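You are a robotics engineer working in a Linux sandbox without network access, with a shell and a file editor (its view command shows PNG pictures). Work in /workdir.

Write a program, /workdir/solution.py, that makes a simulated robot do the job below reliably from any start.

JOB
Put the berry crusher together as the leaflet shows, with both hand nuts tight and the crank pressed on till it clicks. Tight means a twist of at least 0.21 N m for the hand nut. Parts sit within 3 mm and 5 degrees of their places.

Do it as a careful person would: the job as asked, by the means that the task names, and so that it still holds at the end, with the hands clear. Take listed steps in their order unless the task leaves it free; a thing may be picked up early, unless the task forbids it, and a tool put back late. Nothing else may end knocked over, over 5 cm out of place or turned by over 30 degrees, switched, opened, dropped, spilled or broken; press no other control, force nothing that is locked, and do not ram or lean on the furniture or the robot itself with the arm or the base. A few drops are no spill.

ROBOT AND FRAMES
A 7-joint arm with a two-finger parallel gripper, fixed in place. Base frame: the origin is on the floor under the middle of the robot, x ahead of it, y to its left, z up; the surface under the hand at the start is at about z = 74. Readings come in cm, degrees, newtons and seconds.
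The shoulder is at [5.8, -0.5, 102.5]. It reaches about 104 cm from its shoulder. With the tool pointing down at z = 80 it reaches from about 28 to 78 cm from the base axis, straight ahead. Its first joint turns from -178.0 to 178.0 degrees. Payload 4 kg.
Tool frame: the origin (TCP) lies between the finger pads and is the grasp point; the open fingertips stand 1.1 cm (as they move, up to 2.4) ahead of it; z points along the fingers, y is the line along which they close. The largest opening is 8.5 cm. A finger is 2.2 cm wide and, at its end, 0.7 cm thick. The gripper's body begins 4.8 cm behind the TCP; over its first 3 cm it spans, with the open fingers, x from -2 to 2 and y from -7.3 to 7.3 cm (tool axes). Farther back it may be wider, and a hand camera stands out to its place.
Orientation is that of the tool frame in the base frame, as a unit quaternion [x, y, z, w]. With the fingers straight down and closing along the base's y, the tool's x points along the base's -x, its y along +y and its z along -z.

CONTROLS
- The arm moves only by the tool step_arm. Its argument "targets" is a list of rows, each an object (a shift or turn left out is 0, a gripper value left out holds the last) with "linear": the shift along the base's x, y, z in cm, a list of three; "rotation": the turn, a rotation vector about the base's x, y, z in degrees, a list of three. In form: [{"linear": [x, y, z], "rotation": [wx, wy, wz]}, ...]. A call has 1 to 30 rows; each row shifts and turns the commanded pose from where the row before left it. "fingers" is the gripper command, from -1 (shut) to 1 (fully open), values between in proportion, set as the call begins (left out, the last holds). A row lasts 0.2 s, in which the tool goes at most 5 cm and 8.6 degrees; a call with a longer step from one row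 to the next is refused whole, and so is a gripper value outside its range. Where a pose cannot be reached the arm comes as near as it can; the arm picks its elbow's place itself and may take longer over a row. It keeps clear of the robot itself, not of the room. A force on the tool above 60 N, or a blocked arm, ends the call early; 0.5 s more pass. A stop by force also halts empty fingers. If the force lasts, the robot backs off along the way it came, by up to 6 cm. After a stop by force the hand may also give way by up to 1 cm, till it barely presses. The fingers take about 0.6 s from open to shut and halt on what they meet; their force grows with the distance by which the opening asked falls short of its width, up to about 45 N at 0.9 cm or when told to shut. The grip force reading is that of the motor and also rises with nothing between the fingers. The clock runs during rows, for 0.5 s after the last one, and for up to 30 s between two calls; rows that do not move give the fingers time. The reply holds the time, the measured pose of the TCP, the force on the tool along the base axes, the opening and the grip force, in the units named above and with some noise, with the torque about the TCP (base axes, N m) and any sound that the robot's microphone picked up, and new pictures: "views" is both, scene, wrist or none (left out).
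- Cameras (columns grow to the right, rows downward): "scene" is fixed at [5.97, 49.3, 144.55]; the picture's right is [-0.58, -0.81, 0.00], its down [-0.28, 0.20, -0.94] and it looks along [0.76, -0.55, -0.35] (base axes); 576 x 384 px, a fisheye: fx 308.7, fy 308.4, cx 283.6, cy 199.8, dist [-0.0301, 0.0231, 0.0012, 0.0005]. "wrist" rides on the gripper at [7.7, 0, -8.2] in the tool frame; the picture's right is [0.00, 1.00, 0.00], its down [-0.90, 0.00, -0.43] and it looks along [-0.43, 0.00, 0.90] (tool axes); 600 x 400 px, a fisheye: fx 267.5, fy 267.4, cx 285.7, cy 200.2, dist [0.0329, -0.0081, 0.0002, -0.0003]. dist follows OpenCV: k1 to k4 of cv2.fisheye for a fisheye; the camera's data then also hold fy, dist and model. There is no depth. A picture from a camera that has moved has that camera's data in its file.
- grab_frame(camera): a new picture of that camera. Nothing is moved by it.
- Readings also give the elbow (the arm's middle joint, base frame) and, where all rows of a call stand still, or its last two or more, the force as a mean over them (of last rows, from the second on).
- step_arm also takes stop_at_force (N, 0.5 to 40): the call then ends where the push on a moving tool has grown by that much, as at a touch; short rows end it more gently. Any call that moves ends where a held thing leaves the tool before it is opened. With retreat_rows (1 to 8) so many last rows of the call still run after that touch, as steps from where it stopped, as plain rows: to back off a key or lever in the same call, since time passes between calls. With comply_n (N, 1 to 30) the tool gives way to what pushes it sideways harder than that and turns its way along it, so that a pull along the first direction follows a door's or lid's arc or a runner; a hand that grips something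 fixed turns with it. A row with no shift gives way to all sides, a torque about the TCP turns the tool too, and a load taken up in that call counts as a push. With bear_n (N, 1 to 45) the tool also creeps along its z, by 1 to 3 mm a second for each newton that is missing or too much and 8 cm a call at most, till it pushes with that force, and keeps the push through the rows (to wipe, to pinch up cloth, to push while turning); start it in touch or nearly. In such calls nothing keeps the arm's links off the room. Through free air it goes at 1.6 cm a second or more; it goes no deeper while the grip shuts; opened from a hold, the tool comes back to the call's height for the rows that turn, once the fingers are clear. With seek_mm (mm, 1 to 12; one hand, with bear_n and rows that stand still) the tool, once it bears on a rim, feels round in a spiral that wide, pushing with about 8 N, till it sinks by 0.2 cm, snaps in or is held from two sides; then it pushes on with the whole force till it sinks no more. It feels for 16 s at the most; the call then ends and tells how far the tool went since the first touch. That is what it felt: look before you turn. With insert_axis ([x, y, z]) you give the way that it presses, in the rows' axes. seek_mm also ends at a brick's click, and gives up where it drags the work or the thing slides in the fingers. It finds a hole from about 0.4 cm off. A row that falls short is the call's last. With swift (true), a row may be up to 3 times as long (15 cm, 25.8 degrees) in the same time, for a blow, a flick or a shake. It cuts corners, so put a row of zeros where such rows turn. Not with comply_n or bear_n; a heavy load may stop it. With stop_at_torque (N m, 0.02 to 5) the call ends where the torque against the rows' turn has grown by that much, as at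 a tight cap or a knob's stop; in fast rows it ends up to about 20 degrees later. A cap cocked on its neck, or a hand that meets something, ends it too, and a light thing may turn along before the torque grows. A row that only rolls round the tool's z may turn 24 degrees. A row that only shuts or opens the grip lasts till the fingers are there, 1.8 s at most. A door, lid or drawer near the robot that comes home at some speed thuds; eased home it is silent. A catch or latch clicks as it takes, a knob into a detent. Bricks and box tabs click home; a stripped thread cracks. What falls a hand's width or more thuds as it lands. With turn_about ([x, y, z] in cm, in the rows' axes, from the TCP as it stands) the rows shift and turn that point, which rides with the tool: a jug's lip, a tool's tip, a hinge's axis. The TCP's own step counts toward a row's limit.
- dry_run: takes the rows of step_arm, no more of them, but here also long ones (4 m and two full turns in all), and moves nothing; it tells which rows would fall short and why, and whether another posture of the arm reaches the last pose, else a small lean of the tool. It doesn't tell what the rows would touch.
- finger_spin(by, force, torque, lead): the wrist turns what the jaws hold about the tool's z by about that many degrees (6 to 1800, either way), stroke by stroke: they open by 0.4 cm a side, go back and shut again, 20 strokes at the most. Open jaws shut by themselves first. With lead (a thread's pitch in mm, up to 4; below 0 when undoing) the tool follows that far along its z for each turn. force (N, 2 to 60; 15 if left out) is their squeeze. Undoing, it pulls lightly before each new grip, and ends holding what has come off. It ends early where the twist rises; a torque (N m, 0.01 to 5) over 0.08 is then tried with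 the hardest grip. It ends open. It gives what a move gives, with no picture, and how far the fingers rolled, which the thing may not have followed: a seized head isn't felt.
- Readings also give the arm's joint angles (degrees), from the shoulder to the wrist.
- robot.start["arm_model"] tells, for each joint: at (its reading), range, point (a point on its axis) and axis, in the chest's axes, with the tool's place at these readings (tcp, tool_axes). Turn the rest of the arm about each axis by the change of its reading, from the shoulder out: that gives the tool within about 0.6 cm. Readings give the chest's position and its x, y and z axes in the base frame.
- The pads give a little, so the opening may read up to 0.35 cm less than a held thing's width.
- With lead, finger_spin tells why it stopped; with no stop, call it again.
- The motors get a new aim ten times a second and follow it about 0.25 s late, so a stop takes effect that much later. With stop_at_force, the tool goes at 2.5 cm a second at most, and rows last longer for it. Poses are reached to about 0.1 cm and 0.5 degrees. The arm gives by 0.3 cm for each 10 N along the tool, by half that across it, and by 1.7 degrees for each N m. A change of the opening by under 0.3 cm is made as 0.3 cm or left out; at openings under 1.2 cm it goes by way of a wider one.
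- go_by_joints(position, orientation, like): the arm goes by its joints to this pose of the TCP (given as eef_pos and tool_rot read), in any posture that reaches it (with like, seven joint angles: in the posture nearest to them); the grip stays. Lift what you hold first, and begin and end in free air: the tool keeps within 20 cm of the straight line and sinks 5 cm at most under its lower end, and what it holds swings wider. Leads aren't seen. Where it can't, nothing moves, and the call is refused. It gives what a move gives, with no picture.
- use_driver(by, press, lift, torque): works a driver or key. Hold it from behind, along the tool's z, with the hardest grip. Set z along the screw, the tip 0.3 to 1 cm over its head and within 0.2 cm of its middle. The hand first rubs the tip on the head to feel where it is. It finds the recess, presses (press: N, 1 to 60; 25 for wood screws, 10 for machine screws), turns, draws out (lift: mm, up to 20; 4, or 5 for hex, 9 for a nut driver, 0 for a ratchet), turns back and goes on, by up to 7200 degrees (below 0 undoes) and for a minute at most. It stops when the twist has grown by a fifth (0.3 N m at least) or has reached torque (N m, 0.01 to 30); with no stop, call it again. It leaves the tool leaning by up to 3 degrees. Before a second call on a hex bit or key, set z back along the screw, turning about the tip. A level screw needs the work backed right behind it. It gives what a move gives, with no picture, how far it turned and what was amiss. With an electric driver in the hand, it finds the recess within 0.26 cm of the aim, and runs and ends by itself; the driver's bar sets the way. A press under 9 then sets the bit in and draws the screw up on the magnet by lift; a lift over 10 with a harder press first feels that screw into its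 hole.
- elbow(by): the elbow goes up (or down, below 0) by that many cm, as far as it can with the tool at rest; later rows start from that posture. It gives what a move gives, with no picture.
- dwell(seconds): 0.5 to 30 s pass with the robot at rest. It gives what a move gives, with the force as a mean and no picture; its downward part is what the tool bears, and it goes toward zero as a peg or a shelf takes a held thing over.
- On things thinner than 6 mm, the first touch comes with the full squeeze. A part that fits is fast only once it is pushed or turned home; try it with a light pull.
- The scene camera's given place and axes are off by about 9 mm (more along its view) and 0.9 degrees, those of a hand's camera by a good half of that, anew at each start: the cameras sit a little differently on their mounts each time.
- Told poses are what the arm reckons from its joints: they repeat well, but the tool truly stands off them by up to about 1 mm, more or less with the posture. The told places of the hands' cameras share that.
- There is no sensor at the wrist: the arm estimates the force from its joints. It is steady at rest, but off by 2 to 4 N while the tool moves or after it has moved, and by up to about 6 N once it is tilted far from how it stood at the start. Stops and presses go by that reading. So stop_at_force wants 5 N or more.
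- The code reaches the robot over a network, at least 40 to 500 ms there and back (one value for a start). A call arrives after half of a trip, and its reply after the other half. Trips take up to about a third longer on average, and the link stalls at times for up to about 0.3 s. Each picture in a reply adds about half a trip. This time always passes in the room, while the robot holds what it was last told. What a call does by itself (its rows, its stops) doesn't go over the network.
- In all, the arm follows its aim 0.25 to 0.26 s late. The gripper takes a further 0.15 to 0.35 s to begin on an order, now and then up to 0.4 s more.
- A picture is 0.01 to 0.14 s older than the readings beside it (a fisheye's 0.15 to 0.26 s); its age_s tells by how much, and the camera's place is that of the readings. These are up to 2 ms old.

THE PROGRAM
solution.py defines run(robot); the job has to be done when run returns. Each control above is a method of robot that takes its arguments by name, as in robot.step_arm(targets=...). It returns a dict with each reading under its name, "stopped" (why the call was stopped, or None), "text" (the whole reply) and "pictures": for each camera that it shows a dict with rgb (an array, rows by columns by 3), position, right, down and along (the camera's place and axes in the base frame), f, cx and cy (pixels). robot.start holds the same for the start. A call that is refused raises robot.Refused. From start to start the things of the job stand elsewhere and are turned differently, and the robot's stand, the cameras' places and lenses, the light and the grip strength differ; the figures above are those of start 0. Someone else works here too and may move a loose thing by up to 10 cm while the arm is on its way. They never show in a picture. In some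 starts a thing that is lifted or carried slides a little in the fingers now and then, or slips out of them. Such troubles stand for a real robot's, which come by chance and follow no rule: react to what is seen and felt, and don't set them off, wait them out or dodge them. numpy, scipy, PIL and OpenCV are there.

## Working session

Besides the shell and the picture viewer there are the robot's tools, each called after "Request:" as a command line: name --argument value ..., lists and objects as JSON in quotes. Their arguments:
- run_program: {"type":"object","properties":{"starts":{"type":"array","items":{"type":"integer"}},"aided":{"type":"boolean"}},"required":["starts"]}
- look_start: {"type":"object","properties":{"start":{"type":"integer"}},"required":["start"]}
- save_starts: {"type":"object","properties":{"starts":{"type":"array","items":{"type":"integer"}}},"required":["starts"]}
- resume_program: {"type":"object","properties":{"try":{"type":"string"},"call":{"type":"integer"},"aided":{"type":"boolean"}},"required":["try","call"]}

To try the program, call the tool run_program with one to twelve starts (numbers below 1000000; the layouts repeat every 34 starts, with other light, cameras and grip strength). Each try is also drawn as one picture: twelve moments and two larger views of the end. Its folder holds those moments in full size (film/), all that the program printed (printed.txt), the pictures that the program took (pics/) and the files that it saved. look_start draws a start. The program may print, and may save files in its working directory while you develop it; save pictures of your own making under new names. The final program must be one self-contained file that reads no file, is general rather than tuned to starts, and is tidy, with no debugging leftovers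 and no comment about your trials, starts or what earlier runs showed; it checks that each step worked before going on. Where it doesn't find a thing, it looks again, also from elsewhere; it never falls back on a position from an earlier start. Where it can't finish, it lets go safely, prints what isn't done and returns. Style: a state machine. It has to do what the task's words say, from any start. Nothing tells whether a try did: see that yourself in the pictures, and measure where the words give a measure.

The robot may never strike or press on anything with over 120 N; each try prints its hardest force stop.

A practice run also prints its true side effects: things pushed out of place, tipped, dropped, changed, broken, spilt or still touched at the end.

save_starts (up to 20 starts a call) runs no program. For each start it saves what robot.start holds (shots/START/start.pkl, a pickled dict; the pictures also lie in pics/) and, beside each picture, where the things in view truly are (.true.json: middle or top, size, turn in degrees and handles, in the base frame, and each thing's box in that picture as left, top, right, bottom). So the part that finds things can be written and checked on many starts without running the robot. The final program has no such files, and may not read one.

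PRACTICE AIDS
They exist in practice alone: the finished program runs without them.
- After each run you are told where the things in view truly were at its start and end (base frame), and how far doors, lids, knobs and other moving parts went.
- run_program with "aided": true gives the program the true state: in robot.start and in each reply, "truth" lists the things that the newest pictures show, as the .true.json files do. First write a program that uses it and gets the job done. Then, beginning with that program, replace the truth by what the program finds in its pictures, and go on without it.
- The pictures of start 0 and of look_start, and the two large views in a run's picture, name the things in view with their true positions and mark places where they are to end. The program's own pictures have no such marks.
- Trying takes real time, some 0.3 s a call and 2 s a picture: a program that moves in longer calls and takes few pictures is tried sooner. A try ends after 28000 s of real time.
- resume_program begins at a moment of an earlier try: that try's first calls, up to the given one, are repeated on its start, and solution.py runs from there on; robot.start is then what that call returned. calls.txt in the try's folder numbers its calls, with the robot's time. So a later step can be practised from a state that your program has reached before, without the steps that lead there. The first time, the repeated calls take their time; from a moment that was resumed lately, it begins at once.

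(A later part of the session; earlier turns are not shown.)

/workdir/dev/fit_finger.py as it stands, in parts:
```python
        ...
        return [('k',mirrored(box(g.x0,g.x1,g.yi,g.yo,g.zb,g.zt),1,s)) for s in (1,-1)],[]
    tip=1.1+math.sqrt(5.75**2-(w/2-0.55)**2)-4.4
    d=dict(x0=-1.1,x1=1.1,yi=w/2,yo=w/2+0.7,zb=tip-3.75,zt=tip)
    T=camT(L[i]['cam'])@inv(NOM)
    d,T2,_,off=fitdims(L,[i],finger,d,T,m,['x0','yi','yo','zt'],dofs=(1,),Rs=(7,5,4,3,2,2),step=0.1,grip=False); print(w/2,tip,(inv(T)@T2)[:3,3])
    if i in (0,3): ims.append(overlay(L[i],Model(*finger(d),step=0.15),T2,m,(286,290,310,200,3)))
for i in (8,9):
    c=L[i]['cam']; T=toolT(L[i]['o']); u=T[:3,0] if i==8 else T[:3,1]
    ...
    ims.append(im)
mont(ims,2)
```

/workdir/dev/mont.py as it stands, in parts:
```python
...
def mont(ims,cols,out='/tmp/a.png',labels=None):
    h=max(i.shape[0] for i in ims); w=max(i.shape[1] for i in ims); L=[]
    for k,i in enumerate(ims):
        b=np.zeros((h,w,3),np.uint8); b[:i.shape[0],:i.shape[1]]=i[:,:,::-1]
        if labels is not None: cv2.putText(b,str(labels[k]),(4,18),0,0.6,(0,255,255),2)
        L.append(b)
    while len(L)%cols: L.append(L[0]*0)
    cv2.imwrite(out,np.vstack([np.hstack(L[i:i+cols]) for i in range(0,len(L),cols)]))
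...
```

View /tmp/a.png

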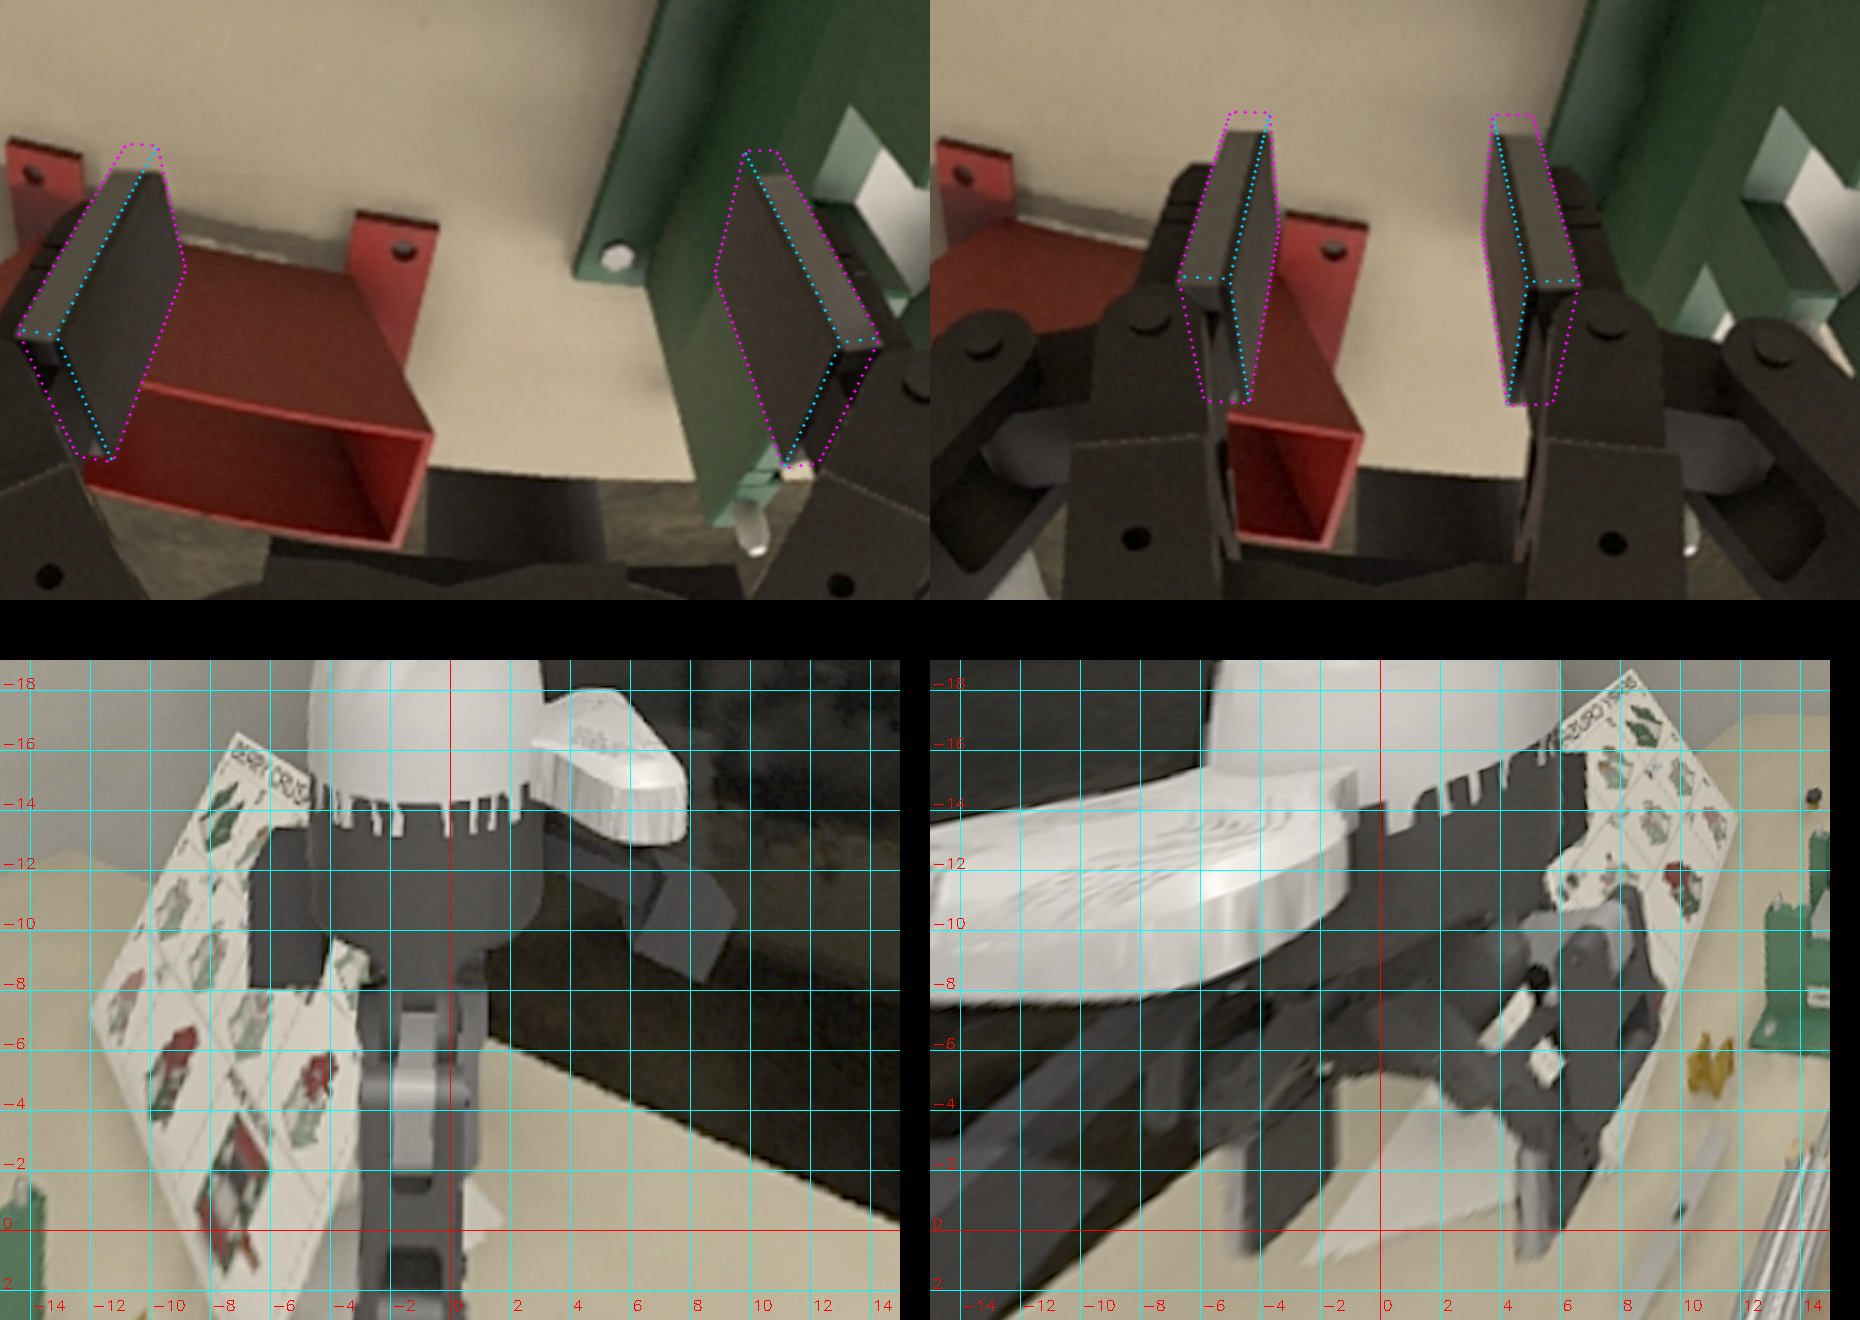

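```bash
cd /workdir/dev; python3 - <<'EOF'
s=open('fit_finger.py').read()
s=s.replace("tip=1.1+","tip=0.6+").replace("zb=tip-3.75","zb=tip-3.25").replace("['x0','yi','yo','zt']","['x0','x1','yi','yo','zt','zb']").replace("Rs=(7,5,4,3,2,2)","Rs=(4,3,2,2,2,2,2)")
s=s[:s.index('for i in (8,9)')]+"mont(ims,2)\n"
open('fit_finger.py','w').write(s)
EOF
python3 fit_finger.py | grep -v med
```

```text
{'x0': -1.165, 'x1': 1.125, 'yi': 4.305, 'yo': 4.922, 'zt': 0.601, 'zb': -2.746}
4.255 0.5972121850099512 [-0.002  0.013 -0.   ]
{'x0': -1.109, 'x1': 1.081, 'yi': 2.575, 'yo': 3.243, 'zt': 1.654, 'zb': -1.788}
2.565 1.5853760314392158 [-0.002  0.013 -0.   ]
{'x0': -0.923, 'x1': 1.016, 'yi': 1.686, 'yo': 2.414, 'zt': 1.956, 'zb': -1.47}
1.725 1.8286654723833067 [-0.002  0.013 -0.   ]
{'x0': -1.104, 'x1': 1.069, 'yi': 1.069, 'yo': 1.739, 'zt': 1.974, 'zb': -1.451}
1.06 1.927337950566562 [-0.002  0.011 -0.   ]
{'x0': -1.111, 'x1': 1.077, 'yi': 0.437, 'yo': 1.097, 'zt': 1.997, 'zb': -1.419}
0.425 1.9486411437834583 [-0.002  0.012 -0.   ]
```

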